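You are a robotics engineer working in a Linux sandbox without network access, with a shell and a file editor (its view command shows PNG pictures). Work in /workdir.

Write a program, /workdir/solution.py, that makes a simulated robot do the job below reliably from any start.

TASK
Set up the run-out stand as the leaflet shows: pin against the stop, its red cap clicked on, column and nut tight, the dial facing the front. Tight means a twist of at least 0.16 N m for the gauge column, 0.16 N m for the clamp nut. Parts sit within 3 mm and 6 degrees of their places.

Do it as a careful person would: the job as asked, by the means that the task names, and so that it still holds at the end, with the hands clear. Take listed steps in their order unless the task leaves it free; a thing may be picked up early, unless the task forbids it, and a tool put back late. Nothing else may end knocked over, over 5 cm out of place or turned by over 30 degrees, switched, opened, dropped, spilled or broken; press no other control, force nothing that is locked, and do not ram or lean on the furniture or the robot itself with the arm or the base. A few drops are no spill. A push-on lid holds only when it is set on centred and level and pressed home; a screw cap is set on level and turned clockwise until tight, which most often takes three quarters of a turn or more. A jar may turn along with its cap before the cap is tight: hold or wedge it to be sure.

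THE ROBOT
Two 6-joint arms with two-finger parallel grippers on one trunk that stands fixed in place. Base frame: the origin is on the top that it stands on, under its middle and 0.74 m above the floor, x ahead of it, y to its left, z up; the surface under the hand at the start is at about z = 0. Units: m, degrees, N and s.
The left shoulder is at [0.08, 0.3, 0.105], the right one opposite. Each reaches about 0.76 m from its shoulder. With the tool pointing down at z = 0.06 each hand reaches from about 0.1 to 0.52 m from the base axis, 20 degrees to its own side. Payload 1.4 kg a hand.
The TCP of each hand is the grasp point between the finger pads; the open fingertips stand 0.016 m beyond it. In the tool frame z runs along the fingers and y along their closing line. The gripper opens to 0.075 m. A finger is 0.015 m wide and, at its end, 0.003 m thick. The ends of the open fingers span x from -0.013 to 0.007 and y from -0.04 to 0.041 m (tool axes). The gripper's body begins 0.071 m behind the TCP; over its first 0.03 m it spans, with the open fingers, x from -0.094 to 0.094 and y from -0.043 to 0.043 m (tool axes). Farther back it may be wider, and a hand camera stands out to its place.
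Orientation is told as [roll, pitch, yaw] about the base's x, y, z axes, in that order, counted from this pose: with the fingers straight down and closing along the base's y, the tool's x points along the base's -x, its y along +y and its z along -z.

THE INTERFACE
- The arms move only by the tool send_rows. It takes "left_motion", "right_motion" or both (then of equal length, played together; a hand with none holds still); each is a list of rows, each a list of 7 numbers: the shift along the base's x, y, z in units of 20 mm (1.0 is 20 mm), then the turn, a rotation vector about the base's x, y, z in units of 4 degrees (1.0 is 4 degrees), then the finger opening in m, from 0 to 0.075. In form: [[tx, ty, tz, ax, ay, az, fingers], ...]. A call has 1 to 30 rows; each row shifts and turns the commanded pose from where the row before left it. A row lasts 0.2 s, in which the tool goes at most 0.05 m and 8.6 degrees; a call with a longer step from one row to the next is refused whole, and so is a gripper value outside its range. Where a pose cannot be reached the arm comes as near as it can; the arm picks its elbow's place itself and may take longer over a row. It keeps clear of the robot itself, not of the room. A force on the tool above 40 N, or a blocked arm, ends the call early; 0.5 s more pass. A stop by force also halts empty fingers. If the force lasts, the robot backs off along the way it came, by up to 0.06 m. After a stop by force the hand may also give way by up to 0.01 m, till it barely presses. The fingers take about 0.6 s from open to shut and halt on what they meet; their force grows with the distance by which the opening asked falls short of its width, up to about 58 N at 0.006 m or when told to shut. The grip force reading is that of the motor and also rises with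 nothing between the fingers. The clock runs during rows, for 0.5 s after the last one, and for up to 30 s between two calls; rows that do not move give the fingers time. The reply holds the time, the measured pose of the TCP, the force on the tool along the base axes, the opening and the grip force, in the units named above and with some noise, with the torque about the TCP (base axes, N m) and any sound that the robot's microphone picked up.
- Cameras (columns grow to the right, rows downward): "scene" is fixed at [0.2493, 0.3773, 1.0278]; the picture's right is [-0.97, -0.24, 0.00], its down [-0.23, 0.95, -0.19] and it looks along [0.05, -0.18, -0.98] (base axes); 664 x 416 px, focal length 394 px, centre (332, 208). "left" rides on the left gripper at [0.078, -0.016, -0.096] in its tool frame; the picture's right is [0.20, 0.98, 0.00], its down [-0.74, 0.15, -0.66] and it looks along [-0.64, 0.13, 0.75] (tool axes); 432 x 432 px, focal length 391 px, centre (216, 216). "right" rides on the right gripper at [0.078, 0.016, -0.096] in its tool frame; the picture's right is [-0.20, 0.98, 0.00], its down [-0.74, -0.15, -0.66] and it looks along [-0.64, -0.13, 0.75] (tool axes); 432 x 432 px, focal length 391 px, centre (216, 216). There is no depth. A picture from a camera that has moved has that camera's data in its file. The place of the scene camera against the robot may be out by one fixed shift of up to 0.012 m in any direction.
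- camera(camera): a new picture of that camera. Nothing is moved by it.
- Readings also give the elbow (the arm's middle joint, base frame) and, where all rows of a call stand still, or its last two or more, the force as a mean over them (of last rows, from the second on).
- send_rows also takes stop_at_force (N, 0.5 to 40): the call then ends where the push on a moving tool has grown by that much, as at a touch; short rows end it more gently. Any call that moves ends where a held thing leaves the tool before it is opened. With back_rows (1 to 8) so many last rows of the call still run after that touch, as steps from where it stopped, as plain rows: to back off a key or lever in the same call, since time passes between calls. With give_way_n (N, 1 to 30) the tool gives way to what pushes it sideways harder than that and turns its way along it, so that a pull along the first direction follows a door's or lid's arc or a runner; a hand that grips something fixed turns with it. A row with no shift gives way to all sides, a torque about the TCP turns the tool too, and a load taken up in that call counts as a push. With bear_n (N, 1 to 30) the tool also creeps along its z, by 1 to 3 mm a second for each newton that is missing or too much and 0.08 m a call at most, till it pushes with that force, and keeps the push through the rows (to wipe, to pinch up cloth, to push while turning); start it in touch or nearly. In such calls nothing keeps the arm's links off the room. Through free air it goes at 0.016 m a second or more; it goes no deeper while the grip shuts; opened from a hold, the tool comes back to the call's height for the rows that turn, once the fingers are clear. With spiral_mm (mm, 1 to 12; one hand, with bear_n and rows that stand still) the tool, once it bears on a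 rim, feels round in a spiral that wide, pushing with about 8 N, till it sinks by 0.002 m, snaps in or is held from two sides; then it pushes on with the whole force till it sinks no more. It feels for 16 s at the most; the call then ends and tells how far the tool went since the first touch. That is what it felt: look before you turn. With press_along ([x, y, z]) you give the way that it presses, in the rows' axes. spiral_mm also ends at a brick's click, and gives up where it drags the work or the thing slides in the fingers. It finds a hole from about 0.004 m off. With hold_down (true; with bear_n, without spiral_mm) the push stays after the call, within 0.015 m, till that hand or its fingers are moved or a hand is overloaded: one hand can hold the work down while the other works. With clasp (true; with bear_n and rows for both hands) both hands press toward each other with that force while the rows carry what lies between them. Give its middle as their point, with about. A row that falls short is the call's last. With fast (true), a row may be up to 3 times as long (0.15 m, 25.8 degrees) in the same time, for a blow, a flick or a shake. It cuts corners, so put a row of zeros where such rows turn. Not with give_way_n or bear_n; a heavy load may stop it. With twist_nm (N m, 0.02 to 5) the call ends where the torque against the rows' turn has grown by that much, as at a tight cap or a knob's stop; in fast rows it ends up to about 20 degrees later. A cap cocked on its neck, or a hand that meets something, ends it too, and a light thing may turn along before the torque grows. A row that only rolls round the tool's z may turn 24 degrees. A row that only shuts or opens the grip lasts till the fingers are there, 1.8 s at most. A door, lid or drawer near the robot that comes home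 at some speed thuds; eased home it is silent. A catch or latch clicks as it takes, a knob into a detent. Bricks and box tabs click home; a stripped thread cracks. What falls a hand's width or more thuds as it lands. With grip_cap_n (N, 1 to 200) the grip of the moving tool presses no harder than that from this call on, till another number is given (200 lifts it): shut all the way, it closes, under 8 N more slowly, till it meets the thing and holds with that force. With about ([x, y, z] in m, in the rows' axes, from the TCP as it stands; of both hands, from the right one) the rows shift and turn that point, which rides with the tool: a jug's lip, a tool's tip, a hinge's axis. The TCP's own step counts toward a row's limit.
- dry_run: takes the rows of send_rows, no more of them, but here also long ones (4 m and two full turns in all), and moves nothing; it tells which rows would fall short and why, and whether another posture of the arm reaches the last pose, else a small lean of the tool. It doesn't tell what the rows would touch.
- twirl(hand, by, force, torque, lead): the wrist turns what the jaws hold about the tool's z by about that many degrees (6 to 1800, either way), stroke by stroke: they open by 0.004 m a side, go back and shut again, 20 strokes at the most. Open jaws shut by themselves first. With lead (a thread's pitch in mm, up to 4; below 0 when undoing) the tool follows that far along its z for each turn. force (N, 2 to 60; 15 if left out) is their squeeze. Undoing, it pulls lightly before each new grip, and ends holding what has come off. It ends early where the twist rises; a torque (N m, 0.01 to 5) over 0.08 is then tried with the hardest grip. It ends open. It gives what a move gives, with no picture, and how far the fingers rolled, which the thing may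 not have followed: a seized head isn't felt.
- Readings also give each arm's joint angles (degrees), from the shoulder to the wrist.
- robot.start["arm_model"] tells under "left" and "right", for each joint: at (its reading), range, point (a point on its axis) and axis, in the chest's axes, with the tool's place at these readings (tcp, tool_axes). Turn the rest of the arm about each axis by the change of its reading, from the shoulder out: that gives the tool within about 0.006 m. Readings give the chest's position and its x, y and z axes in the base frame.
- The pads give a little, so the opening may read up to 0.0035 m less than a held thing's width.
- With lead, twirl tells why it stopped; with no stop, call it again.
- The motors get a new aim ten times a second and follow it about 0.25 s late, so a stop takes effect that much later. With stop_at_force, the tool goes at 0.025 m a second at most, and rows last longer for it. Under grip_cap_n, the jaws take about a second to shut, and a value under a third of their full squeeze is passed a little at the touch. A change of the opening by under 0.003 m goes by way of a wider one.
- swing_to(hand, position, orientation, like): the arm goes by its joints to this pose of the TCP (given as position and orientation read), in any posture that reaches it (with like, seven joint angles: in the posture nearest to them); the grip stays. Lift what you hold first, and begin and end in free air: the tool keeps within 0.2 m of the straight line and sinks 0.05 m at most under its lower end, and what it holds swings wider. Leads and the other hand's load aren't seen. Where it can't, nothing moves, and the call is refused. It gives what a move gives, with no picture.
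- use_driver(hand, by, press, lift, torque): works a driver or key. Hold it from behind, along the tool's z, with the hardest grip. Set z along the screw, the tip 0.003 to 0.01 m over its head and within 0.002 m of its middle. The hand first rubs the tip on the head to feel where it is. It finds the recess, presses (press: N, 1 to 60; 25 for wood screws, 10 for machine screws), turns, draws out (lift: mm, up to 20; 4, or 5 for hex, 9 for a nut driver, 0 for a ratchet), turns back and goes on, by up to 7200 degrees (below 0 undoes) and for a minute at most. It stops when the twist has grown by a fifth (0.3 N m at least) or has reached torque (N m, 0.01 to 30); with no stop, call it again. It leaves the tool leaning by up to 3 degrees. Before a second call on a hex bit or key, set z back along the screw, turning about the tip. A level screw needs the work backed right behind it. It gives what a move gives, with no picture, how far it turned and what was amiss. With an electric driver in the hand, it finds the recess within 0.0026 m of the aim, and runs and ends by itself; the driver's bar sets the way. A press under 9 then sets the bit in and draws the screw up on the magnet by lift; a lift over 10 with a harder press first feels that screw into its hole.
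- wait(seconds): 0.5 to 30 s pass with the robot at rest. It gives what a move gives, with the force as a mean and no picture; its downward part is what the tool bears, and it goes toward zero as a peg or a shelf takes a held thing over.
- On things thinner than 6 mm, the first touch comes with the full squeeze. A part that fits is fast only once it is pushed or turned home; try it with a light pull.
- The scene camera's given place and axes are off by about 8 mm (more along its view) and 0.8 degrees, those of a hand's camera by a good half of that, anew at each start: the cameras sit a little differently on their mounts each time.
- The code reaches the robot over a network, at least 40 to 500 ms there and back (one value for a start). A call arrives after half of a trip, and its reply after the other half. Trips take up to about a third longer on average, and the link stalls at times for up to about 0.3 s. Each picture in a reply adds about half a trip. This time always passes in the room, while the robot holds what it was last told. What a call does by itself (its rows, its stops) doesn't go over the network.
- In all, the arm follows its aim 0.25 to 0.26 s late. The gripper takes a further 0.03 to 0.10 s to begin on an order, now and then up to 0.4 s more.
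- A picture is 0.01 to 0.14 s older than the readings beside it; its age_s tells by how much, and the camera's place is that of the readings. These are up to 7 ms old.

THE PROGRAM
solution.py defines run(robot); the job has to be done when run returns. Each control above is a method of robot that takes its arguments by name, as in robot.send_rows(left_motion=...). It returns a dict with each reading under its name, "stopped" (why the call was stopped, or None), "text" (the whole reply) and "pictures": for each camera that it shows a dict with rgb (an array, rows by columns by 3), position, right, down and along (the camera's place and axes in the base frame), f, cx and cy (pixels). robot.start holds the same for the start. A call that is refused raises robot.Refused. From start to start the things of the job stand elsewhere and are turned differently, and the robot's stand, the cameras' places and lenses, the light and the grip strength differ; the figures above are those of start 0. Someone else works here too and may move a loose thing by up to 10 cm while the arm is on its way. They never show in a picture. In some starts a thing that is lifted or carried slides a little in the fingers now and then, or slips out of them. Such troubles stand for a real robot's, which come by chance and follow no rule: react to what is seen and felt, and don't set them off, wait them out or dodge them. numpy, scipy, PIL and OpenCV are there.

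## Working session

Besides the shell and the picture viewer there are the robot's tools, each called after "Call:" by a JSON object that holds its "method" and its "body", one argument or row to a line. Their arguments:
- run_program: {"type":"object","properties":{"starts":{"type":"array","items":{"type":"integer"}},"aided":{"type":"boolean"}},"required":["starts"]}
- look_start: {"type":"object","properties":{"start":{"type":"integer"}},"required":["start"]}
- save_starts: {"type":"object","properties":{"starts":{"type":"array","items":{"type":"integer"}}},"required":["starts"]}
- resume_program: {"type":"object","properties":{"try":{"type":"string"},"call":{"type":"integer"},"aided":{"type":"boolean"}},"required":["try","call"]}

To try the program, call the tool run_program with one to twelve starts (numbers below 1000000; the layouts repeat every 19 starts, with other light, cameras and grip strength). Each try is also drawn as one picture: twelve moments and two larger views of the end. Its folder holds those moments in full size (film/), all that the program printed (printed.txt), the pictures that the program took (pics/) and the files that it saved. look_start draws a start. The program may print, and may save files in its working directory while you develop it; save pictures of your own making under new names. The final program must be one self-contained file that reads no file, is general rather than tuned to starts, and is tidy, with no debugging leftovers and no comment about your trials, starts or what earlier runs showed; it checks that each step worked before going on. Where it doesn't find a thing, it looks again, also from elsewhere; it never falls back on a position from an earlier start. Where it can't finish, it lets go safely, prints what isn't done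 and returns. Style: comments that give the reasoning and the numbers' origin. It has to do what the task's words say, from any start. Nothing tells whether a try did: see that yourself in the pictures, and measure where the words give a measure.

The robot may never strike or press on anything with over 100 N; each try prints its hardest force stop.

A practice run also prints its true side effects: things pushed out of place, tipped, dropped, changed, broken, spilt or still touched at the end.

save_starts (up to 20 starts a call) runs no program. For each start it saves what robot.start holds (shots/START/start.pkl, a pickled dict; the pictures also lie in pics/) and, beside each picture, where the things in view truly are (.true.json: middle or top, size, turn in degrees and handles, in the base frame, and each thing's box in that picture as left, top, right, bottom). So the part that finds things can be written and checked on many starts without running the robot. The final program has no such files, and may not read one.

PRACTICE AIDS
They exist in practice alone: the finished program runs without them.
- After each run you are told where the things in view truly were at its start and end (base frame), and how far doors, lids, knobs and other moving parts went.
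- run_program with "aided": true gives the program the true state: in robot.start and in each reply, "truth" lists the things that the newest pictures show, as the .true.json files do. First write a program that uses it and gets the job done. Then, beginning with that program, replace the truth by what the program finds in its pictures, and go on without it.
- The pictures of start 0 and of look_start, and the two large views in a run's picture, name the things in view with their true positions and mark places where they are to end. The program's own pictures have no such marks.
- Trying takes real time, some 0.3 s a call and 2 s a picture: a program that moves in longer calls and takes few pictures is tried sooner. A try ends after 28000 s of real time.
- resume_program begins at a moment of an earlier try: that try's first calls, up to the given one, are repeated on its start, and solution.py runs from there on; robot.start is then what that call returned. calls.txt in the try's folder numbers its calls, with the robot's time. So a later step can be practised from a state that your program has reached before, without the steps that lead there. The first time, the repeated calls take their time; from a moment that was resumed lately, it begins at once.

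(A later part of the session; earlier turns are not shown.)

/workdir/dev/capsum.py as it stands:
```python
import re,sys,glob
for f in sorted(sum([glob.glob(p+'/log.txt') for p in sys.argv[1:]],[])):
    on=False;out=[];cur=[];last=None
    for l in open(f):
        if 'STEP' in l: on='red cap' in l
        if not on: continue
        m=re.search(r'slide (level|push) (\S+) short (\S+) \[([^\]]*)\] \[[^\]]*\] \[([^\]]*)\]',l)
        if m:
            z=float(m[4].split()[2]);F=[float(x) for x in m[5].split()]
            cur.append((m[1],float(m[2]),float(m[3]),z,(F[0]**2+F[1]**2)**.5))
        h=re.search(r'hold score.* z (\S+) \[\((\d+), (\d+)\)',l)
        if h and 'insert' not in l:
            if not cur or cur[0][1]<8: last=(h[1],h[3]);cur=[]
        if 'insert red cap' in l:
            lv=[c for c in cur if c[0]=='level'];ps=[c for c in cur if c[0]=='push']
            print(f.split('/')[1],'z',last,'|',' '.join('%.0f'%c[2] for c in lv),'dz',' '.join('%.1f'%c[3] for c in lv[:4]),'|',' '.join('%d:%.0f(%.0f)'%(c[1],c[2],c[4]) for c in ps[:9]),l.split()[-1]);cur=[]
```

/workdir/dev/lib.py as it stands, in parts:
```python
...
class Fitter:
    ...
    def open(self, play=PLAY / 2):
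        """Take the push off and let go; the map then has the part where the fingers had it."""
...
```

View /workdir/runs/045_start2001/film.png

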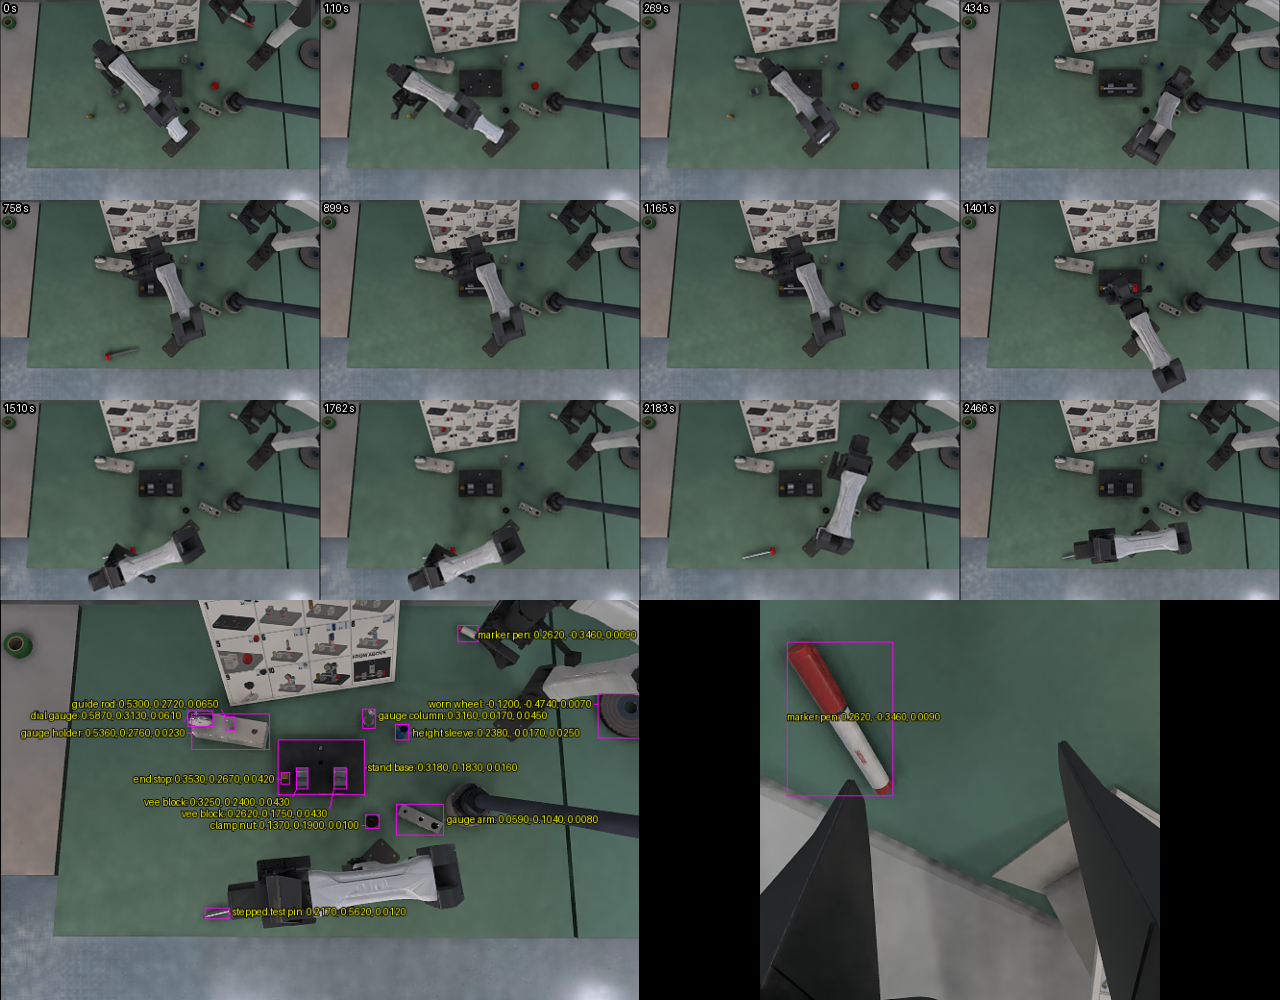

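```bash
cd /workdir; grep -n "snapped\|capped" src/*.py; sed -n 1,55p src/e_hand.py; grep -n "def slide" -A42 src/h_fitter.py; awk '$2>420 && $2<760' runs/045_start2001/calls.txt | awk '{printf "%s %s %s; ", $1,$2,substr($4,1,4)}'; ls runs/045_start2001/pics | sed -n 1,8p; grep -h KEYS runs/040_*/log.txt | grep -i -E "sound|click|snap|heard" | cut -c8-200 | sort | uniq -c | sort -rn | head
```

```text
src/e_hand.py:18:        self.width, self.snapped = None, False          # of what it holds; whether a snap was heard
src/e_hand.py:45:            self.snapped |= any(sound in str(self.reply.get('heard')) for sound in ('snap', 'click'))
src/h_fitter.py:174:        self.capped = False         # once the cap has clicked on, a pull at it would take the pin along
src/h_fitter.py:360:        level, push, hand.snapped = short(), 5, False
src/h_fitter.py:365:        while push <= force and short() > enough and not hand.snapped and np.linalg.norm(hand.force) < 30:
src/h_fitter.py:458:            log('  insert', kind.name, attempt, 'short %.1f' % (short / MM), hand.snapped)  #dbg
src/h_fitter.py:480:                if entered and not hand.snapped:        # it snaps at about 15 N; till then the arm bends
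src/h_fitter.py:482:                log('  insert red cap', step, entered, hand.snapped)  #dbg
src/h_fitter.py:483:                if hand.snapped:
src/h_fitter.py:484:                    self.capped = True
src/h_fitter.py:492:        """Push the capped pin, which has slid that far out, back against the stop with the shut fingertips."""
src/h_fitter.py:714:        if self.capped and kind in (PIN, CAP) and not bench.held and -0.004 < out < 0.04 and np.hypot(*across) < 0.005:


# ---------------------------------------------------------------- moving one hand

class Hand:
    """Takes true poses and postures, and turns them into rows for the motors."""
    STICK = DEG * np.array([0.05, 0.12, 0.2, 0.5, 0.5, 0.45])      # by how much friction makes each joint trail
    MOST_SAG = DEG * np.array([0.5, 0.8, 1, 1, 0.7, 0.7])          # a greater miss is not weight but an obstacle
    GIVE = 1 / np.array([220, 450, 400, 28, 20, 19])                # radians for each N m, from presses on the work
    DRAWN_IN = DEG * np.array([-25, 101, 99, 0, 0])                 # joints 2 to 6, with the hand well above the parts

    def __init__(self, robot, side):
        self.robot, self.side, self.arm = robot, side, Arm(robot.start, side)
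        self.note(robot.start)
        self.aim, self.opening = self.read, OPEN        # the commanded pose is followed in the readings' terms
        self.sure = True                                # whether aim is exact; a stop leaves it a few mm off
        self.sense, self.sag = np.zeros(6), np.zeros(6)     # the command leads by sense * STICK + sag
        self.width, self.snapped = None, False          # of what it holds; whether a snap was heard
        self.barred = []                                # postures that it has found no way to
        self.nominal = inv(self.read) @ camera_pose(robot.start['pictures'][side])
        self.survey = Survey(self.arm, self.nominal)

    def note(self, reply):
        self.reply, self.read = reply, read_pose(reply, self.side)
        self.q, self.gap = self.arm.solve(self.read), reply[self.side + '_finger_gap']
        self.force, self.moment = (np.array(reply[self.side + name]) for name in ('_contact_force', '_moment'))

    @property
    def tool(self):
        return self.survey.tool(self.q)

    def _row(self, step):
        return [*(step[:3] / 0.02).tolist(), *(step[3:] / (4 * DEG)).tolist(), self.opening]

    def send(self, aims, **options):
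        """Rows through the commanded poses; gives the reason if they did not all run."""
        rows = []
        for step in map(difference, [self.aim, *aims], aims):
            count = int(max(np.linalg.norm(step[:3]) / 0.048, np.linalg.norm(step[3:]) / (8.4 * DEG))) + 1
            rows += count * [self._row(step / count)]
        self.aim = aims[-1]
        for first in range(0, len(rows), 30):
            self.note(self.robot.send_rows(**{self.side + '_motion': rows[first:first + 30]}, **options))
            tap(self, aims[-1], len(rows), options)  #dbg
            self.snapped |= any(sound in str(self.reply.get('heard')) for sound in ('snap', 'click'))
            short = [key for key in self.reply if key.startswith(self.side + ' hand')]
            stopped = self.reply['stopped'] or ''.join(short)
            if stopped or 'bear_n' in options:      # the robot has dropped the other rows, or gone its own way
                self.aim, self.sure, self.sense = self.read, False, np.zeros(6)
                log('   STOP', stopped, self.force, self.gap)  #dbg
            if self.width and self.gap < self.width - 0.006:
                raise Dropped('the part has slipped out of the fingers')
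            if stopped:
                return stopped

348:    def slide(self, home, way, depth=0, force=0, enough=0.001):
349-        """Take the part to a tool pose by short steps, till it stops following; gives how far it stays short.
350-
351-        If that is more than enough, a push that grows up to the force takes it on.
352-        """
353-        hand, tip = self.hand, self.bench.hold[:3, 3]
354-
355-        def short():
356-            return (apply(hand.tool, tip) - apply(home, tip)) @ way
357-
358-        def note(tag):  #dbg
359-            miss = apply(hand.tool, tip) - apply(home, tip); log('     slide', tag, 'short %.1f' % (short() / MM), ((miss - way * short()) / MM).round(1), six(difference(hand.tool, home))[3:].round(1), hand.force)  #dbg
360-        level, push, hand.snapped = short(), 5, False
361-        while level > -0.002 and short() - level < 0.002:       # that much trailing is a push of 7 N at the most
362-            before, level = level, level - (0.005 if 0.007 < level < depth - 0.005 else 0.002)
363-            hand.line(shifted(home, level * way), 0.0025, shifted(home, before * way))
364-            note('level %.1f' % (level / MM))  #dbg
365-        while push <= force and short() > enough and not hand.snapped and np.linalg.norm(hand.force) < 30:
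366-            before = short()
367-            hand.press(shifted(home, before * way), tip, -push * way)
368-            note('push %d' % push)  #dbg
369-            push += 5 * (before - short() < 0.001)
370-        return short()
371-
372-    def set_down(self, rests):
373-        """Lay the held part on the handiest of some rests or, failing that, on the table in any way that it can."""
374-        bench, hand, thing = self.bench, self.hand, self.bench.held
375-        place, turn = self.bring([*rests, *bench.makeshift_rests()])
376-        log('  set down', show(place.pose), place.ends is not None, 'cost %.0f' % place.cost)  #dbg
377-        if place.depth:
378-            self.insert(inv(bench.pose(bench.plate)) @ place.pose)
379-        else:
380-            home = place.pose @ turn @ inv(bench.hold)
381-            self.check_hold(hand.look())
382-            # A part that has slid a little goes down as the hand is; it rights itself.
383-            lowest = [apply(pose, np.concatenate(thing.kind.shape.corners))[:, 2].min() for pose in (place.pose, home @ bench.hold)]
384-            home = shifted(home, (lowest[0] - lowest[1]) * Z)
385-            self.exit = shifted(home, HOVER * Z)
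386-            hand.settle(shifted(home, 0.004 * Z), within=0.001)
387-            self.slide(home, Z)
388-        self.open()
389-        lying = (place.pose if place.ends is None else place.ends) @ turn
390-        shift = apply(bench.pose(thing), thing.kind.middle) - apply(place.pose @ turn, thing.kind.middle)
325 420.2 send; 326 420.2 came; 327 420.8 came; 328 422.1 send; 329 422.2 dry_; 330 426.0 send; 331 426.1 came; 332 427.9 send; 333 428.6 send; 334 429.4 send; 335 430.2 send; 336 431.2 send; 337 432.8 send; 338 434.0 send; 339 434.1 came; 340 434.4 came; 341 435.0 dry_; 342 441.6 send; 343 442.7 send; 344 442.8 came; 345 444.2 send; 346 444.3 came; 347 445.5 send; 348 446.2 send; 349 447.0 send; 350 447.8 send; 351 448.6 send; 352 448.6 came; 353 449.9 send; 354 450.6 send; 355 451.4 send; 356 452.2 send; 357 452.9 send; 358 453.0 came; 359 454.2 send; 360 455.0 send; 361 455.8 send; 362 456.7 send; 363 457.5 send; 364 458.2 send; 365 459.0 send; 366 459.8 send; 367 460.7 send; 368 461.4 send; 369 462.2 send; 370 463.0 send; 371 463.8 send; 372 464.6 send; 373 465.4 send; 374 466.4 send; 375 467.4 send; 376 468.4 send; 377 469.3 send; 378 470.3 send; 379 471.3 send; 380 472.3 send; 381 473.6 send; 382 473.7 came; 383 474.0 dry_; 384 474.9 send; 385 475.0 came; 386 476.1 send; 387 476.9 send; 388 477.7 send; 389 478.4 send; 390 478.5 came; 391 479.7 send; 392 480.5 send; 393 481.3 send; 394 482.1 send; 395 482.9 send; 396 483.6 send; 397 484.4 send; 398 485.2 send; 399 486.2 send; 400 487.1 send; 401 488.1 send; 402 488.9 send; 403 489.7 send; 404 490.6 send; 405 491.6 send; 406 492.6 send; 407 493.6 send; 408 494.6 send; 409 495.3 send; 410 496.7 send; 411 499.3 came; 412 500.4 dry_; 413 506.9 send; 414 509.5 send; 415 509.6 came; 416 511.0 send; 417 511.8 send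; 418 512.6 send; 419 513.4 send; 420 514.1 send; 421 514.9 send; 422 515.7 send; 423 516.9 send; 424 519.1 send; 425 519.2 dry_; 426 523.0 send; 427 524.2 send; 428 524.3 came; 429 525.3 dry_; 430 530.3 send; 431 530.4 came; 432 530.8 came; 433 531.4 dry_; 434 536.6 send; 435 536.6 came; 436 537.2 dry_; 437 542.8 send; 438 542.8 came; 439 543.3 dry_; 440 549.3 send; 441 549.4 came; 442 549.8 dry_; 443 552.4 send; 444 552.4 came; 445 552.7 dry_; 446 558.4 send; 447 558.5 came; 448 563.1 dry_; 449 569.2 send; 450 569.3 came; 451 569.6 dry_; 452 576.1 send; 453 577.1 send; 454 577.2 came; 455 577.5 dry_; 456 580.0 send; 457 580.1 came; 458 610.2 dry_; 459 617.0 send; 460 617.8 send; 461 617.9 came; 462 618.0 dry_; 463 620.0 send; 464 620.1 came; 465 620.3 dry_; 466 622.2 send; 467 622.3 came; 468 622.5 dry_; 469 624.5 send; 470 624.5 came; 471 624.7 dry_; 472 626.7 send; 473 626.8 came; 474 627.0 dry_; 475 629.0 send; 476 629.0 came; 477 629.2 dry_; 478 631.2 send; 479 631.3 came; 480 631.4 dry_; 481 633.4 send; 482 633.5 came; 483 633.7 dry_; 484 635.6 send; 485 635.7 came; 486 636.0 dry_; 487 641.6 send; 488 641.7 came; 489 641.9 dry_; 490 644.9 send; 491 645.0 came; 492 645.1 dry_; 493 647.5 send; 494 647.6 came; 495 647.8 dry_; 496 650.2 send; 497 650.2 came; 498 650.4 dry_; 499 652.8 send; 500 653.0 came; 501 653.1 dry_; 502 655.5 send; 503 655.6 came; 504 655.8 dry_; 505 658.2 send; 506 658.2 came; 507 658.4 dry_; 508 660.8 send; 509 660.9 came; 510 661.0 dry_; 511 663.2 send; 512 663.3 came; 513 663.5 dry_; 514 665.5 send; 515 665.5 came; 516 665.7 dry_; 517 667.7 send; 518 667.8 came; 519 667.9 dry_; 520 669.9 send; 521 670.0 came; 522 670.2 dry_; 523 672.1 send; 524 672.2 came; 525 672.4 dry_; 526 674.4 send; 527 674.5 came; 528 674.6 dry_; 529 676.6 send; 530 676.7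 came; 531 706.8 came; 532 708.3 send; 533 708.4 dry_; 534 711.0 send; 535 711.0 came; 536 713.0 send; 537 713.8 send; 538 714.6 send; 539 715.3 send; 540 716.1 send; 541 716.9 send; 542 718.1 send; 543 719.2 send; 544 720.4 send; 545 720.5 came; 546 721.2 came; 547 721.3 came; 548 722.3 came; 549 724.2 dry_; 550 730.7 send; 551 734.7 send; 552 734.8 came; 553 736.2 send; 554 736.9 send; 555 737.7 send; 556 738.5 send; 557 739.3 send; 558 740.1 send; 559 740.9 send; 560 741.7 send; 561 742.5 send; 562 744.0 send; 563 746.3 send; 564 746.5 dry_; 565 752.2 send; 566 753.8 send; 567 753.9 came; 568 754.6 dry_; 569 757.6 send; 570 757.7 came; 571 758.0 came; 572 759.3 send; 573 759.4 dry_; 000_left.json
000_left.png
000_right.json
000_right.png
000_scene.json
000_scene.png
004_scene.json
004_scene.png
     12    KEYS {'heard': 'snap'}
```

```bash
cd /workdir; python - <<'EOF'
import cv2,numpy as np,glob
ims=[]
for n in (358,382,385,390,415,428):
    f=glob.glob('runs/045_start2001/pics/%03d_left.png'%n)
    if not f: print('no',n); continue
    im=cv2.resize(cv2.imread(f[0])[::-1,::-1],None,fx=1.5,fy=1.5,interpolation=cv2.INTER_CUBIC); cv2.putText(im,str(n),(5,25),0,0.9,(0,255,255),2); ims.append(im)
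while len(ims)<6: ims.append(ims[0]*0)
cv2.imwrite('tmp/m.png',np.vstack([np.hstack(ims[:3]),np.hstack(ims[3:])]))
EOF
grep -B28 "insert red cap" runs/040_start67/log.txt | cut -c1-150 | tail -30; python dev/capsum.py 'runs/040_*' 2>&1 | tail -15 | cut -c1-250
```

```text
no 358
no 382
no 385
no 390
no 415
no 428
[ 869]   sight red cap score 0.83 len 51 [-2.02 -0.89 -1.13 -0.83 -0.71 -0.07] 96
[ 877]   gripped 0.0341 53.6 [-0.19  0.32 -0.2   0.01  0.03 -0.07]
[ 881]   hold score 0.78 len 82 [-0.33 -0.18 -0.49  0.71  1.27 -1.08]  tilt 1.3 z 68.2 [(2, 69)] 97
[ 881]   lag -0.1
[ 903]   hold score 0.76 len 81 [ 0.04  0.17  0.12  0.05 -0.04 -0.24]  tilt 89.4 z 58.5 [(90, 59)] 98
[ 903]   plate score 0.69 len 213 [-2.38 -1.13  0.16  0.16  0.35  0.06] 99
[ 903]    tempered [-2.23 -1.31 -0.12 -0.02  0.18  0.12]
[ 903]   miss [-5.51 11.78  0.93  0.5   0.33  0.04]
[ 909]   hold score 0.76 len 82 [ 0.09  0.18  0.1   0.05 -0.05 -0.24]  tilt 89.7 z 58.7 [(90, 59)] 100
[ 909]   plate score 0.76 len 268 [-1.72 -1.21  0.1   0.18  0.21  0.  ] 101
[ 909]    tempered [-1.66 -1.34 -0.25  0.03  0.13  0.05]
[ 909]   miss [ 1.03 -0.47  0.69  0.33 -0.17  0.19]
[ 915]      slide level 13.2 short 12.8 [-1.1 -0.4  0. ] [-0.  -0.1 -0.2] [ 1.5 -0.2  0. ]
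[ 916]      slide level 11.2 short 11.3 [ 1.   0.4 -0. ] [ 0.1  0.2 -0. ] [ 2.3 -1.3  0.4]
[ 918]      slide level 9.2 short 10.2 [1.6 0.7 0.3] [ 0.1  0.2 -0. ] [ 1.4 -0.7 -0.8]
[ 920]      slide level 7.2 short 8.6 [ 1.4  0.6 -0.2] [ 0.2  0.4 -0.1] [ 1.5 -1.5 -0.3]
[ 921]      slide level 5.2 short 6.4 [ 1.2  0.5 -0.3] [ 0.1  0.3 -0.1] [ 1.6  0.3 -0.4]
[ 922]      slide level 3.2 short 4.7 [ 1.2  0.5 -0.1] [ 0.1  0.3 -0.1] [ 1.6 -0.6 -0.9]
[ 925]      slide level 1.2 short 2.9 [ 0.9  0.4 -0.4] [ 0.2  0.4 -0.1] [ 1.4 -1.4  0.1]
[ 927]      slide level -0.8 short 1.3 [ 1.5  0.6 -0.3] [ 0.2  0.4 -0.2] [ 1.5 -0.9 -1.2]
[ 929]      slide level -0.7 short 1.1 [ 1.2  0.5 -0.3] [0.2 0.6 0. ] [ 2.5 -0.7 -0.9]
[ 932]      slide level -2.7 short -0.6 [ 1.   0.4 -0.4] [ 0.2  0.3 -0. ] [ 1.6 -1.7 -1.1]
[ 936]      slide push 5 short -1.3 [1.3 0.5 0.6] [ 0.2  0.3 -0.1] [ 0.6 -2.7 -1.6]
[ 939]      slide push 10 short -2.9 [1.5 0.6 0.5] [ 0.1  0.4 -0.4] [ 3.4 -7.5 -0.1]
[ 942]      slide push 10 short -3.5 [1.2 0.5 0.2] [ 0.1  0.4 -0.4] [ 3.7 -8.1  0.1]
[ 946]      slide push 15 short -5.2 [ 1.4  0.6 -0.1] [ 0.1  0.6 -0.4] [  5.5 -11.6   0. ]
[ 949]    KEYS {'heard': 'snap'}
[ 949]      slide push 15 short -6.1 [1.4 0.6 0.1] [ 0.2  1.  -0.4] [  4.3 -14.7   1.2]
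[ 949]   insert red cap 0 True True
040_start62 z ('60.4', '60') | 13 10 10 7 5 3 2 -0 -1 -2 dz 0.1 -0.2 -0.9 -1.3 | 5:-2(4) 10:-2(6) 15:-4(6) True
040_start63 z ('61.1', '61') | 12 10 7 5 4 2 -0 -1 -2 -2 dz -0.6 -1.1 -2.1 -1.7 | 5:-2(4) 10:-2(5) 15:-4(8) True
040_start65 z ('59.9', '60') | 11 9 7 5 4 2 -0 -2 -2 dz -0.0 -0.0 -0.2 -1.2 | 5:-3(3) 10:-4(8) 10:-4(7) 15:-6(13) True
040_start66 z ('60.2', '60') | 12 10 9 7 4 2 -0 -1 -3 dz -0.8 -1.2 -0.9 -0.8 | 5:-3(7) 10:-4(8) 10:-5(9) True
040_start67 z ('58.7', '59') | 13 11 10 9 6 5 3 1 1 -1 dz 0.0 -0.0 0.3 -0.2 | 5:-1(3) 10:-3(8) 10:-4(9) 15:-5(13) 15:-6(15) True
040_start69 z ('61.7', '59') | 12 11 8 8 7 -2 dz 0.1 -0.8 -0.7 -1.0 | 5:3(2) 5:-1(1) 5:-2(3) 10:-4(9) 10:-4(13) 15:-5(13) True
040_start70 z ('60.7', '60') | 12 10 8 7 5 3 0 -1 -1 -1 dz -0.8 -0.6 0.2 -0.6 | 5:-2(2) 10:-2(5) 15:-4(9) 15:-5(11) 20:-6(16) True
040_start71 z ('57.5', '59') | 13 11 9 8 6 5 4 dz -1.1 -0.3 -0.6 -0.5 | 5:4(2) 5:4(3) 10:2(5) 5:3(1) 10:2(3) 10:2(4) 15:0(7) 15:-0(8) 20:-1(10) False
040_start71 z ('56.9', '59') | 14 13 11 10 2 1 dz -0.7 -0.5 -0.4 -0.3 | 5:6(1) 5:5(2) 5:4(2) 5:3(2) 5:1(1) 10:-0(5) 10:-0(5) 15:-2(7) 15:-3(8) False
040_start71 z ('58.7', '60') | 14 12 9 9 0 -0 dz -0.5 -0.4 -0.0 -0.1 | 5:1(1) 5:-1(0) 10:-2(5) 10:-2(6) 15:-4(11) 15:-4(8) 20:-6(14) True
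040_start72 z ('58.6', '60') | 11 9 8 6 4 2 -0 -1 -2 -2 dz -0.2 -0.8 0.1 -0.2 | 5:-2(3) 10:-4(4) 10:-5(10) 10:-5(11) 15:-7(15) True
040_start73 z ('60.2', '58') | 14 11 10 8 8 -0 -2 dz -0.4 -0.3 -0.2 -0.3 | 5:8(6) 10:7(11) 10:0(3) 5:-2(9) 10:-2(13) True
040_start74 z ('61.0', '62') | 15 12 10 8 6 4 3 1 -0 -1 dz -0.6 -0.9 -0.8 -1.4 | 5:-2(3) 5:-3(5) 10:-4(7) 10:-5(9) 15:-7(13) True
040_start76 z ('59.3', '58') | 16 13 11 10 8 2 1 dz 0.4 -0.2 0.4 -0.6 | 5:3(1) 5:-0(1) 5:-1(4) 10:-2(7) 10:-3(8) 15:-4(8) 20:-6(17) TrueTraceback (most recent call last):
  File "<stdin>", line 7, in <module>
IndexError: list index out of range
```

View /workdir/tmp/m.png

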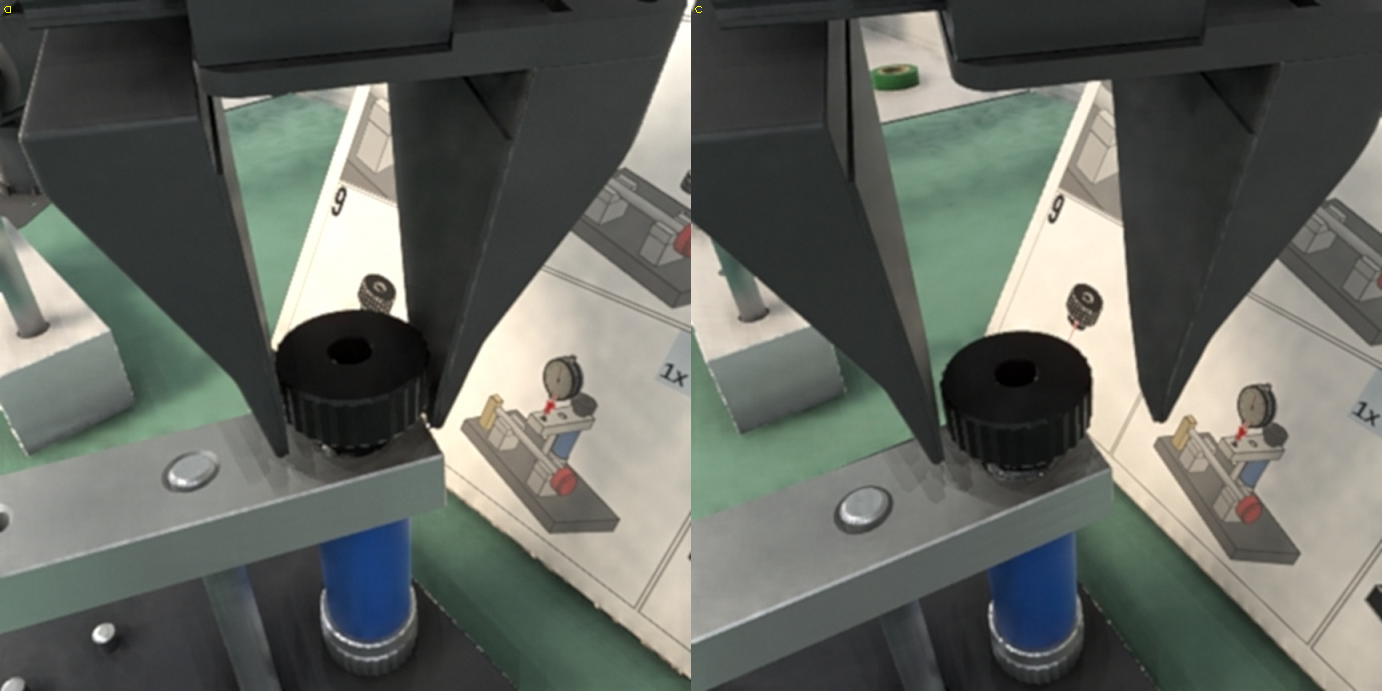

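```bash
cd /workdir; ls runs/045_start2001/pics | grep png | sed -n 95,135p | tr '\n' ' '; cat runs/045_start2001/pics/004_scene.json | head -c 600; echo; awk '$4=="camera"{n++; if($2>420&&$2<560) printf "%d:%s:%s ", n,$1,$2}' runs/045_start2001/calls.txt; head -8 runs/045_start2001/calls.txt
```

```text
1216_left.png 1219_left.png 121_left.png 1222_left.png 1225_left.png 1228_left.png 1231_left.png 1234_left.png 1237_left.png 1240_left.png 1243_left.png 1246_left.png 1249_left.png 124_left.png 1252_left.png 1255_left.png 1258_left.png 1263_left.png 1266_left.png 1269_left.png 1272_left.png 1275_left.png 1278_left.png 127_left.png 1281_left.png 1284_left.png 1287_left.png 1290_left.png 1293_left.png 1296_left.png 1300_left.png 1303_left.png 1307_left.png 130_left.png 1310_left.png 1313_left.png 1316_left.png 1319_left.png 1322_left.png 1325_left.png 1328_left.png {"position": [0.1553, 0.3664, 1.0732], "right": [-0.7015, -0.7127, 0.0], "down": [-0.704, 0.6928, -0.1563], "along": [0.1114, -0.1096, -0.9877], "f": 461.0, "cx": 332.0, "cy": 208.0, "age_s": 0.024}
83:326:420.2 84:327:420.8 85:331:426.1 86:339:434.1 87:340:434.4 88:344:442.8 89:346:444.3 90:352:448.6 91:358:453.0 92:382:473.7 93:385:475.0 94:390:478.5 95:411:499.3 96:415:509.6 97:428:524.3 98:431:530.4 99:432:530.8 100:435:536.6 101:438:542.8 102:441:549.4 103:444:552.4 104:447:558.5 1 3.0 s send_rows
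2 5.5 s send_rows
3 5.6 s camera
4 14.5 s send_rows
5 14.6 s camera
6 15.9 s send_rows
7 16.0 s camera
8 17.3 s send_rows
```

```bash
cd /workdir; python - <<'EOF'
import cv2,numpy as np,glob
ims=[]
for n in (358,382,385,390,411,415):
    f=glob.glob('runs/045_start2001/pics/%03d_left.png'%(n+1))
    if not f: print('no',n); continue
    im=cv2.resize(cv2.imread(f[0])[::-1,::-1],None,fx=1.5,fy=1.5,interpolation=cv2.INTER_CUBIC); cv2.putText(im,str(n),(5,25),0,0.9,(0,255,255),2); ims.append(im)
while len(ims)<6: ims.append(ims[0]*0)
cv2.imwrite('tmp/m2.png',np.vstack([np.hstack(ims[:3]),np.hstack(ims[3:])]))
EOF
python dev/capsum.py 'runs/03[2-9]_*' 2>&1 | cut -c1-200 | grep -B1 -A1 False | tail -40; grep -n "^CAP" -A4 src/b_parts.py
```

```text
no 382
no 390
no 411
no 415
032_start36 z ('61.5', '65') | 14 12 9 8 7 6 dz -0.5 -1.7 -1.3 -2.0 | 5:7(4) 10:6(6) False
032_start36 z ('61.5', '65') | 14 13 9 8 7 6 dz -0.2 -1.1 -0.6 -0.1 | 5:7(4) 10:6(7) False
032_start36 z ('61.5', '65') | 14 11 10 8 7 6 dz -1.4 -1.4 -1.8 -2.8 | 5:6(3) 10:6(7) False
032_start36 z ('62.0', '65') | 13 11 10 8 7 dz -2.3 -2.2 -2.9 -3.2 | 5:7(3) 10:6(7) 10:6(6) False
032_start36 z ('62.0', '65') | 13 12 9 8 7 dz 0.4 0.5 0.9 0.1 | 5:7(2) 10:6(6) False
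032_start36 z ('62.0', '65') | 13 12 10 8 7 6 dz -1.0 -0.3 -0.2 -1.3 | 5:7(2) 10:6(4) False
032_start36 z ('62.0', '65') | 13 10 9 7 6 6 dz -0.7 -1.4 -1.3 -1.0 | 5:6(3) 10:5(7) False
032_start36 z ('61.3', '65') | 13 12 9 8 6 6 dz -0.2 -0.7 -0.2 -0.3 | 5:6(5) 10:6(6) False
032_start36 z ('61.3', '65') | 14 11 8 8 7 6 dz -0.5 -1.3 -1.2 -2.3 | 5:6(3) 10:6(7) False
032_start36 z ('61.3', '65') | 14 11 10 9 8 dz 0.1 -1.0 -1.5 -2.2 | 5:7(2) 10:6(8) 10:5(12) False
032_start36 z ('61.3', '65') | 14 11 9 8 7 6 dz -1.5 -2.3 -1.4 -2.1 | 5:6(2) 10:5(6) False
032_start36 z ('61.3', '65') | 14 12 9 8 7 6 dz 0.0 0.1 -1.3 -0.9 | 5:6(3) 10:6(6) False
032_start36 z ('61.3', '65') | 13 12 10 8 7 dz -1.0 -0.9 -1.3 -1.6 | 5:7(3) 10:6(5) 10:6(9) False
032_start36 z ('61.3', '65') | 14 12 10 8 7 6 dz -0.5 -0.6 -1.5 -1.6 | 5:6(4) 10:5(6) 10:5(9) False
032_start36 z ('62.2', '62') | 12 11 10 9 8 dz -0.2 -0.7 -0.9 -1.1 | 5:8(4) 10:7(9) 10:6(12) False
032_start36 z ('62.2', '62') | 13 12 10 9 8 dz -1.5 -1.4 -1.3 -1.5 | 5:8(3) 10:7(10) 10:6(11) False
032_start36 z ('62.2', '62') | 14 12 10 9 2 -1 -2 dz 0.4 0.0 -0.6 -0.5 | 5:8(1) 5:5(2) 5:3(2) 5:-2(2) 10:-3(3) 15:-5(11) 15:-6(12) True
--
033_start42 z ('61.0', '59') | 14 12 9 8 7 6 -2 dz -0.7 -0.9 -1.2 -1.1 | 5:6(5) 10:-1(1) 5:-2(9) 10:-4(10) 10:-4(13) 15:-5(18) True
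033_start43 z ('60.2', '63') | 13 11 10 9 8 dz 0.1 -0.3 -0.4 -1.1 | 5:8(3) 10:8(5) False
033_start43 z ('60.2', '63') | 14 11 10 9 9 dz -0.2 -0.6 0.1 -0.0 | 5:9(3) 10:8(5) False
033_start43 z ('60.2', '63') | 14 12 10 8 6 5 3 1 1 -1 dz -0.6 -1.1 -0.6 -1.6 | 5:-1(3) 10:-2(5) 10:-3(5) 15:-4(9) 15:-5(11) True
033_start44 z ('61.5', '62') | 13 11 10 9 dz 0.0 -0.7 -1.3 -1.2 | 5:9(4) 10:9(7) False
033_start44 z ('61.5', '62') | 13 11 10 9 dz 0.1 -0.4 -1.4 -1.3 | 5:9(2) 10:9(5) False
033_start44 z ('61.5', '62') | 12 11 8 7 5 2 0 -1 -2 dz -0.6 -0.7 -1.1 -0.8 | 5:-2(6) 10:-3(9) 15:-4(15) True
033_start45 z ('60.9', '63') | 13 11 10 8 7 dz 0.1 -0.7 -0.9 -1.0 | 5:7(9) 10:7(11) False
033_start45 z ('60.9', '63') | 14 12 10 9 8 dz -0.3 -0.8 -0.7 -0.7 | 5:8(6) 10:7(9) False
033_start45 z ('60.9', '63') | 13 11 9 8 5 4 2 0 -2 -2 dz -0.5 -0.7 -1.3 -2.0 | 5:-2(4) 10:-3(8) 15:-5(14) True
--
034_start52 z ('60.0', '62') | 13 12 10 8 4 2 1 0 -0 -0 dz -0.7 -1.2 -1.5 -1.4 | 5:-0(1) 10:-2(6) 10:-3(7) 15:-4(10) 20:-5(13) True
034_start53 z ('58.9', '61') | 12 11 9 6 3 3 1 -1 -2 -2 dz -0.1 -1.8 -2.1 -1.1 | 5:-2(5) 10:-4(8) 10:-4(10) 15:-6(14) 15:-6(15) 20:-8(15) 20:-8(18) 25:-9(23) 25:-9(24) False
034_start53 z ('58.2', '60') | 12 10 8 7 5 3 1 -1 -2 -2 dz -0.2 -0.6 -1.6 -1.5 | 5:-2(2) 10:-3(5) 10:-4(9) 15:-5(11) 15:-6(15) True
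034_start54 z ('60.6', '59') | 12 10 8 6 4 2 0 -1 -2 -2 dz -0.0 -0.4 -0.1 -0.3 | 5:-2(5) 10:-2(7) 15:-4(9) True
034_start55 z ('61.1', '63') | 12 11 9 9 8 dz -1.2 -0.7 -1.8 -1.7 | 5:8(4) 10:7(7) 10:7(9) False
034_start55 z ('61.1', '63') | 13 12 10 9 8 dz -0.7 -0.1 -0.3 -1.5 | 5:8(4) 10:7(8) 10:7(8) False
034_start55 z ('61.1', '63') | 14 12 10 9 8 -1 -2 dz -0.9 -1.9 -2.8 -2.7 | 5:6(0) 5:4(1) 5:1(2) 5:-3(5) 10:-4(6) 15:-6(14) True
--
034_start94 z ('59.9', '61') | 14 11 10 9 8 1 -0 -2 dz 0.5 -0.1 -0.4 -1.0 | 5:8(1) 10:6(1) 10:3(3) 5:-2(3) 10:-2(3) 15:-3(6) 15:-3(6) 20:-4(10) True
036_start1000 z ('62.2', '57') | 11 10 9 8 8 dz -1.2 -0.9 -1.9 -2.6 | 5:8(2) 10:8(6) False
036_start1000 z ('62.2', '57') | 12 10 8 7 4 2 -0 -2 -2 dz -1.0 -1.3 -1.1 -1.1 | 5:-3(5) 10:-4(11) 10:-5(11) 15:-6(14) True
183:CAP = Kind('red cap', red_cap(), ROUND, colour=RED, falls=[OVER, LYING, about(Y, 128)], depth=12, way=X,
184-           grips=grips((0, 0, 11), 36, (0, 20, 30, 35, 40, 50, 60, 70, 80), 70, deep=9)
185-           + makeshifts((0, 0, 11), 36, (9,)) + makeshifts((0, 0, 6), 36, (9,)))
186-COLUMN = Kind('gauge column', gauge_column(), ROUND, falls=[about(Y, 94.2)], depth=7,
187-              grips=grips((0, 0, 62), 16, STEEP, 0) + makeshifts((0, 0, 42), 16, (6, 9)) + rescues((24, 68), 16, 7))
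```

View /workdir/tmp/m2.png

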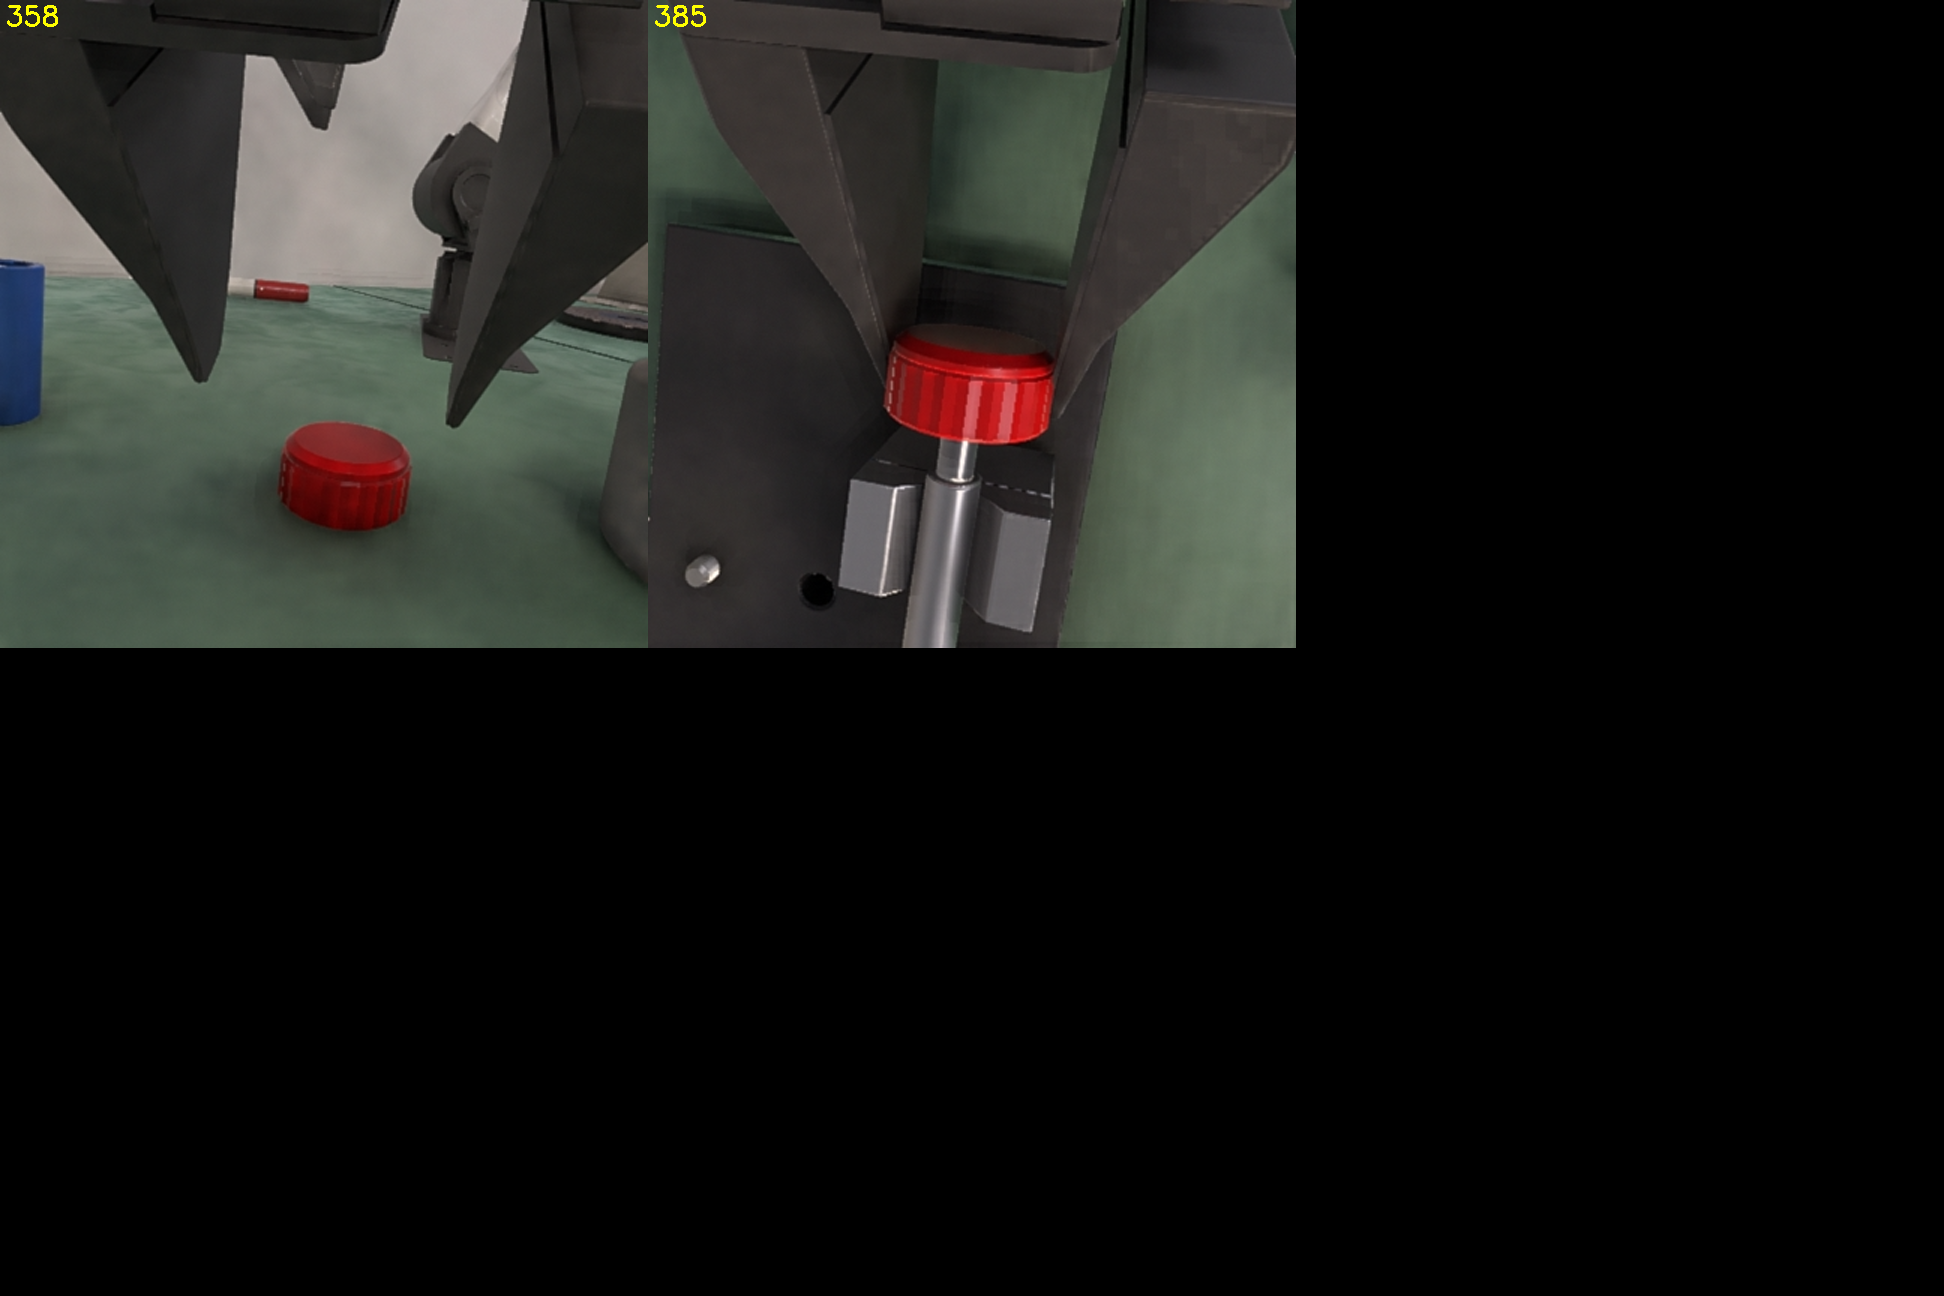

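```bash
cd /workdir; python - <<'EOF'
import cv2,numpy as np,glob,os
F=sorted((f for f in glob.glob('runs/045_start2001/pics/*.png') if '/000_' not in f),key=lambda f:int(os.path.basename(f).split('_')[0]))
print(len(F), sum('camera' in l for l in open('runs/045_start2001/calls.txt')))
ims=[]
for n in (91,92,93,94,95,96):
    im=cv2.resize(cv2.imread(F[n-1])[::-1,::-1],(648,648),interpolation=cv2.INTER_CUBIC); cv2.putText(im,str(n)+os.path.basename(F[n-1]),(5,25),0,0.9,(0,255,255),2); ims.append(im)
cv2.imwrite('tmp/m2.png',np.vstack([np.hstack(ims[:3]),np.hstack(ims[3:])]))
EOF
python dev/capsum.py 'runs/0[234]?_*' 2>&1 | grep False | grep -E " (20|25):" | cut -c1-230;  python dev/capsum.py 'runs/0[234]?_*' 2>&1 | grep -c True
```

```text
438 438
022_start3 z ('60.6', '58') | 14 12 10 9 8 dz -0.7 -0.5 -0.8 -1.1 | 5:9(2) 10:9(4) 15:7(7) 15:7(9) 20:6(13) 20:5(18) 20:4(19) 25:3(21) 25:2(23) False
022_start3 z ('60.9', '58') | 14 12 10 8 8 7 dz 0.0 -0.1 -0.8 -0.1 | 5:7(1) 10:7(4) 15:5(6) 15:4(11) 15:3(11) 15:2(11) 15:1(10) 20:-4(12) 20:-6(19) False
022_start3 z ('61.2', '59') | 14 11 10 7 5 3 1 -0 -2 dz 0.0 -0.1 -0.0 0.3 | 5:-3(5) 10:-4(12) 15:-5(16) 20:-7(21) 20:-7(25) 25:-8(31) False
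022_start3 z ('60.9', '59') | 13 10 9 7 5 3 1 -1 -2 dz 0.2 0.2 0.9 0.8 | 5:-3(5) 10:-4(11) 15:-4(16) 20:-6(21) 20:-7(24) 25:-8(27) 30:-13(24) False
022_start3 z ('61.0', '60') | 12 10 9 8 5 4 2 -0 -3 dz -0.2 -0.2 0.1 -0.5 | 5:-7(3) 5:-7(5) 10:-8(7) 15:-8(13) 20:-10(16) 20:-10(17) 25:-13(17) False
024_start1 z ('62.2', '67') | 14 12 11 9 8 8 dz 1.2 0.8 -0.2 -0.1 | 5:8(2) 10:7(6) 15:6(12) 20:6(11) 25:4(17) 25:4(19) 30:3(22) False
024_start1 z ('60.9', '66') | 14 12 11 9 8 8 dz 0.5 0.6 -0.3 -0.3 | 5:8(2) 10:7(4) 15:7(8) 20:6(11) 25:5(16) 30:4(19) 30:3(23) False
024_start11 z ('60.1', '64') | 15 12 10 9 9 dz 0.2 -0.1 -0.8 -1.0 | 5:9(2) 10:8(5) 15:7(8) 20:6(14) 20:5(15) 25:4(20) 25:3(20) 30:2(21) 30:1(22) False
024_start11 z ('60.2', '64') | 13 12 10 9 9 dz -0.4 -0.4 -0.9 -1.9 | 5:9(2) 10:8(5) 15:6(11) 15:6(9) 20:5(13) 25:4(15) 25:3(18) 30:2(20) 30:0(21) False
024_start12 z ('61.6', '59') | 13 11 10 10 9 dz -1.0 -1.4 -1.9 -1.3 | 5:9(2) 10:8(4) 15:7(11) 15:6(14) 20:5(15) 20:4(19) 25:3(21) 25:3(23) 30:2(26) False
024_start12 z ('61.9', '59') | 16 14 11 9 8 7 dz -0.2 -1.8 -2.8 -2.1 | 5:7(2) 10:6(5) 10:6(7) 15:4(9) 15:4(12) 20:2(14) 20:2(14) 25:-0(18) 25:-2(19) False
024_start12 z ('61.0', '59') | 16 15 12 11 8 6 4 1 -0 -2 dz -0.1 -0.6 -0.1 0.1 | 5:-4(2) 5:-4(4) 10:-4(7) 15:-6(11) 15:-6(15) 20:-7(18) 20:-7(19) 25:-8(21) 30:-8(22) False
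024_start12 z ('61.4', '59') | 14 13 11 8 6 4 3 1 -1 dz -1.7 -1.8 -1.2 -1.3 | 5:-3(2) 5:-4(4) 10:-5(9) 10:-5(9) 15:-6(12) 20:-6(14) 25:-8(22) 25:-9(25) 30:-11(29) False
025_start8 z ('57.9', '59') | 14 12 10 8 6 4 2 -0 -2 -3 dz 0.2 0.2 0.2 -0.7 | 5:-3(4) 10:-4(5) 15:-5(9) 15:-5(12) 20:-6(15) 25:-7(18) False
025_start8 z ('59.8', '60') | 15 13 11 9 7 5 3 1 -2 -3 dz -0.3 0.0 -0.7 -0.4 | 5:-3(3) 10:-3(2) 15:-4(7) 20:-5(11) 25:-6(18) False
034_start53 z ('58.9', '61') | 12 11 9 6 3 3 1 -1 -2 -2 dz -0.1 -1.8 -2.1 -1.1 | 5:-2(5) 10:-4(8) 10:-4(10) 15:-6(14) 15:-6(15) 20:-8(15) 20:-8(18) 25:-9(23) 25:-9(24) False
040_start71 z ('57.5', '59') | 13 11 9 8 6 5 4 dz -1.1 -0.3 -0.6 -0.5 | 5:4(2) 5:4(3) 10:2(5) 5:3(1) 10:2(3) 10:2(4) 15:0(7) 15:-0(8) 20:-1(10) False
117
```

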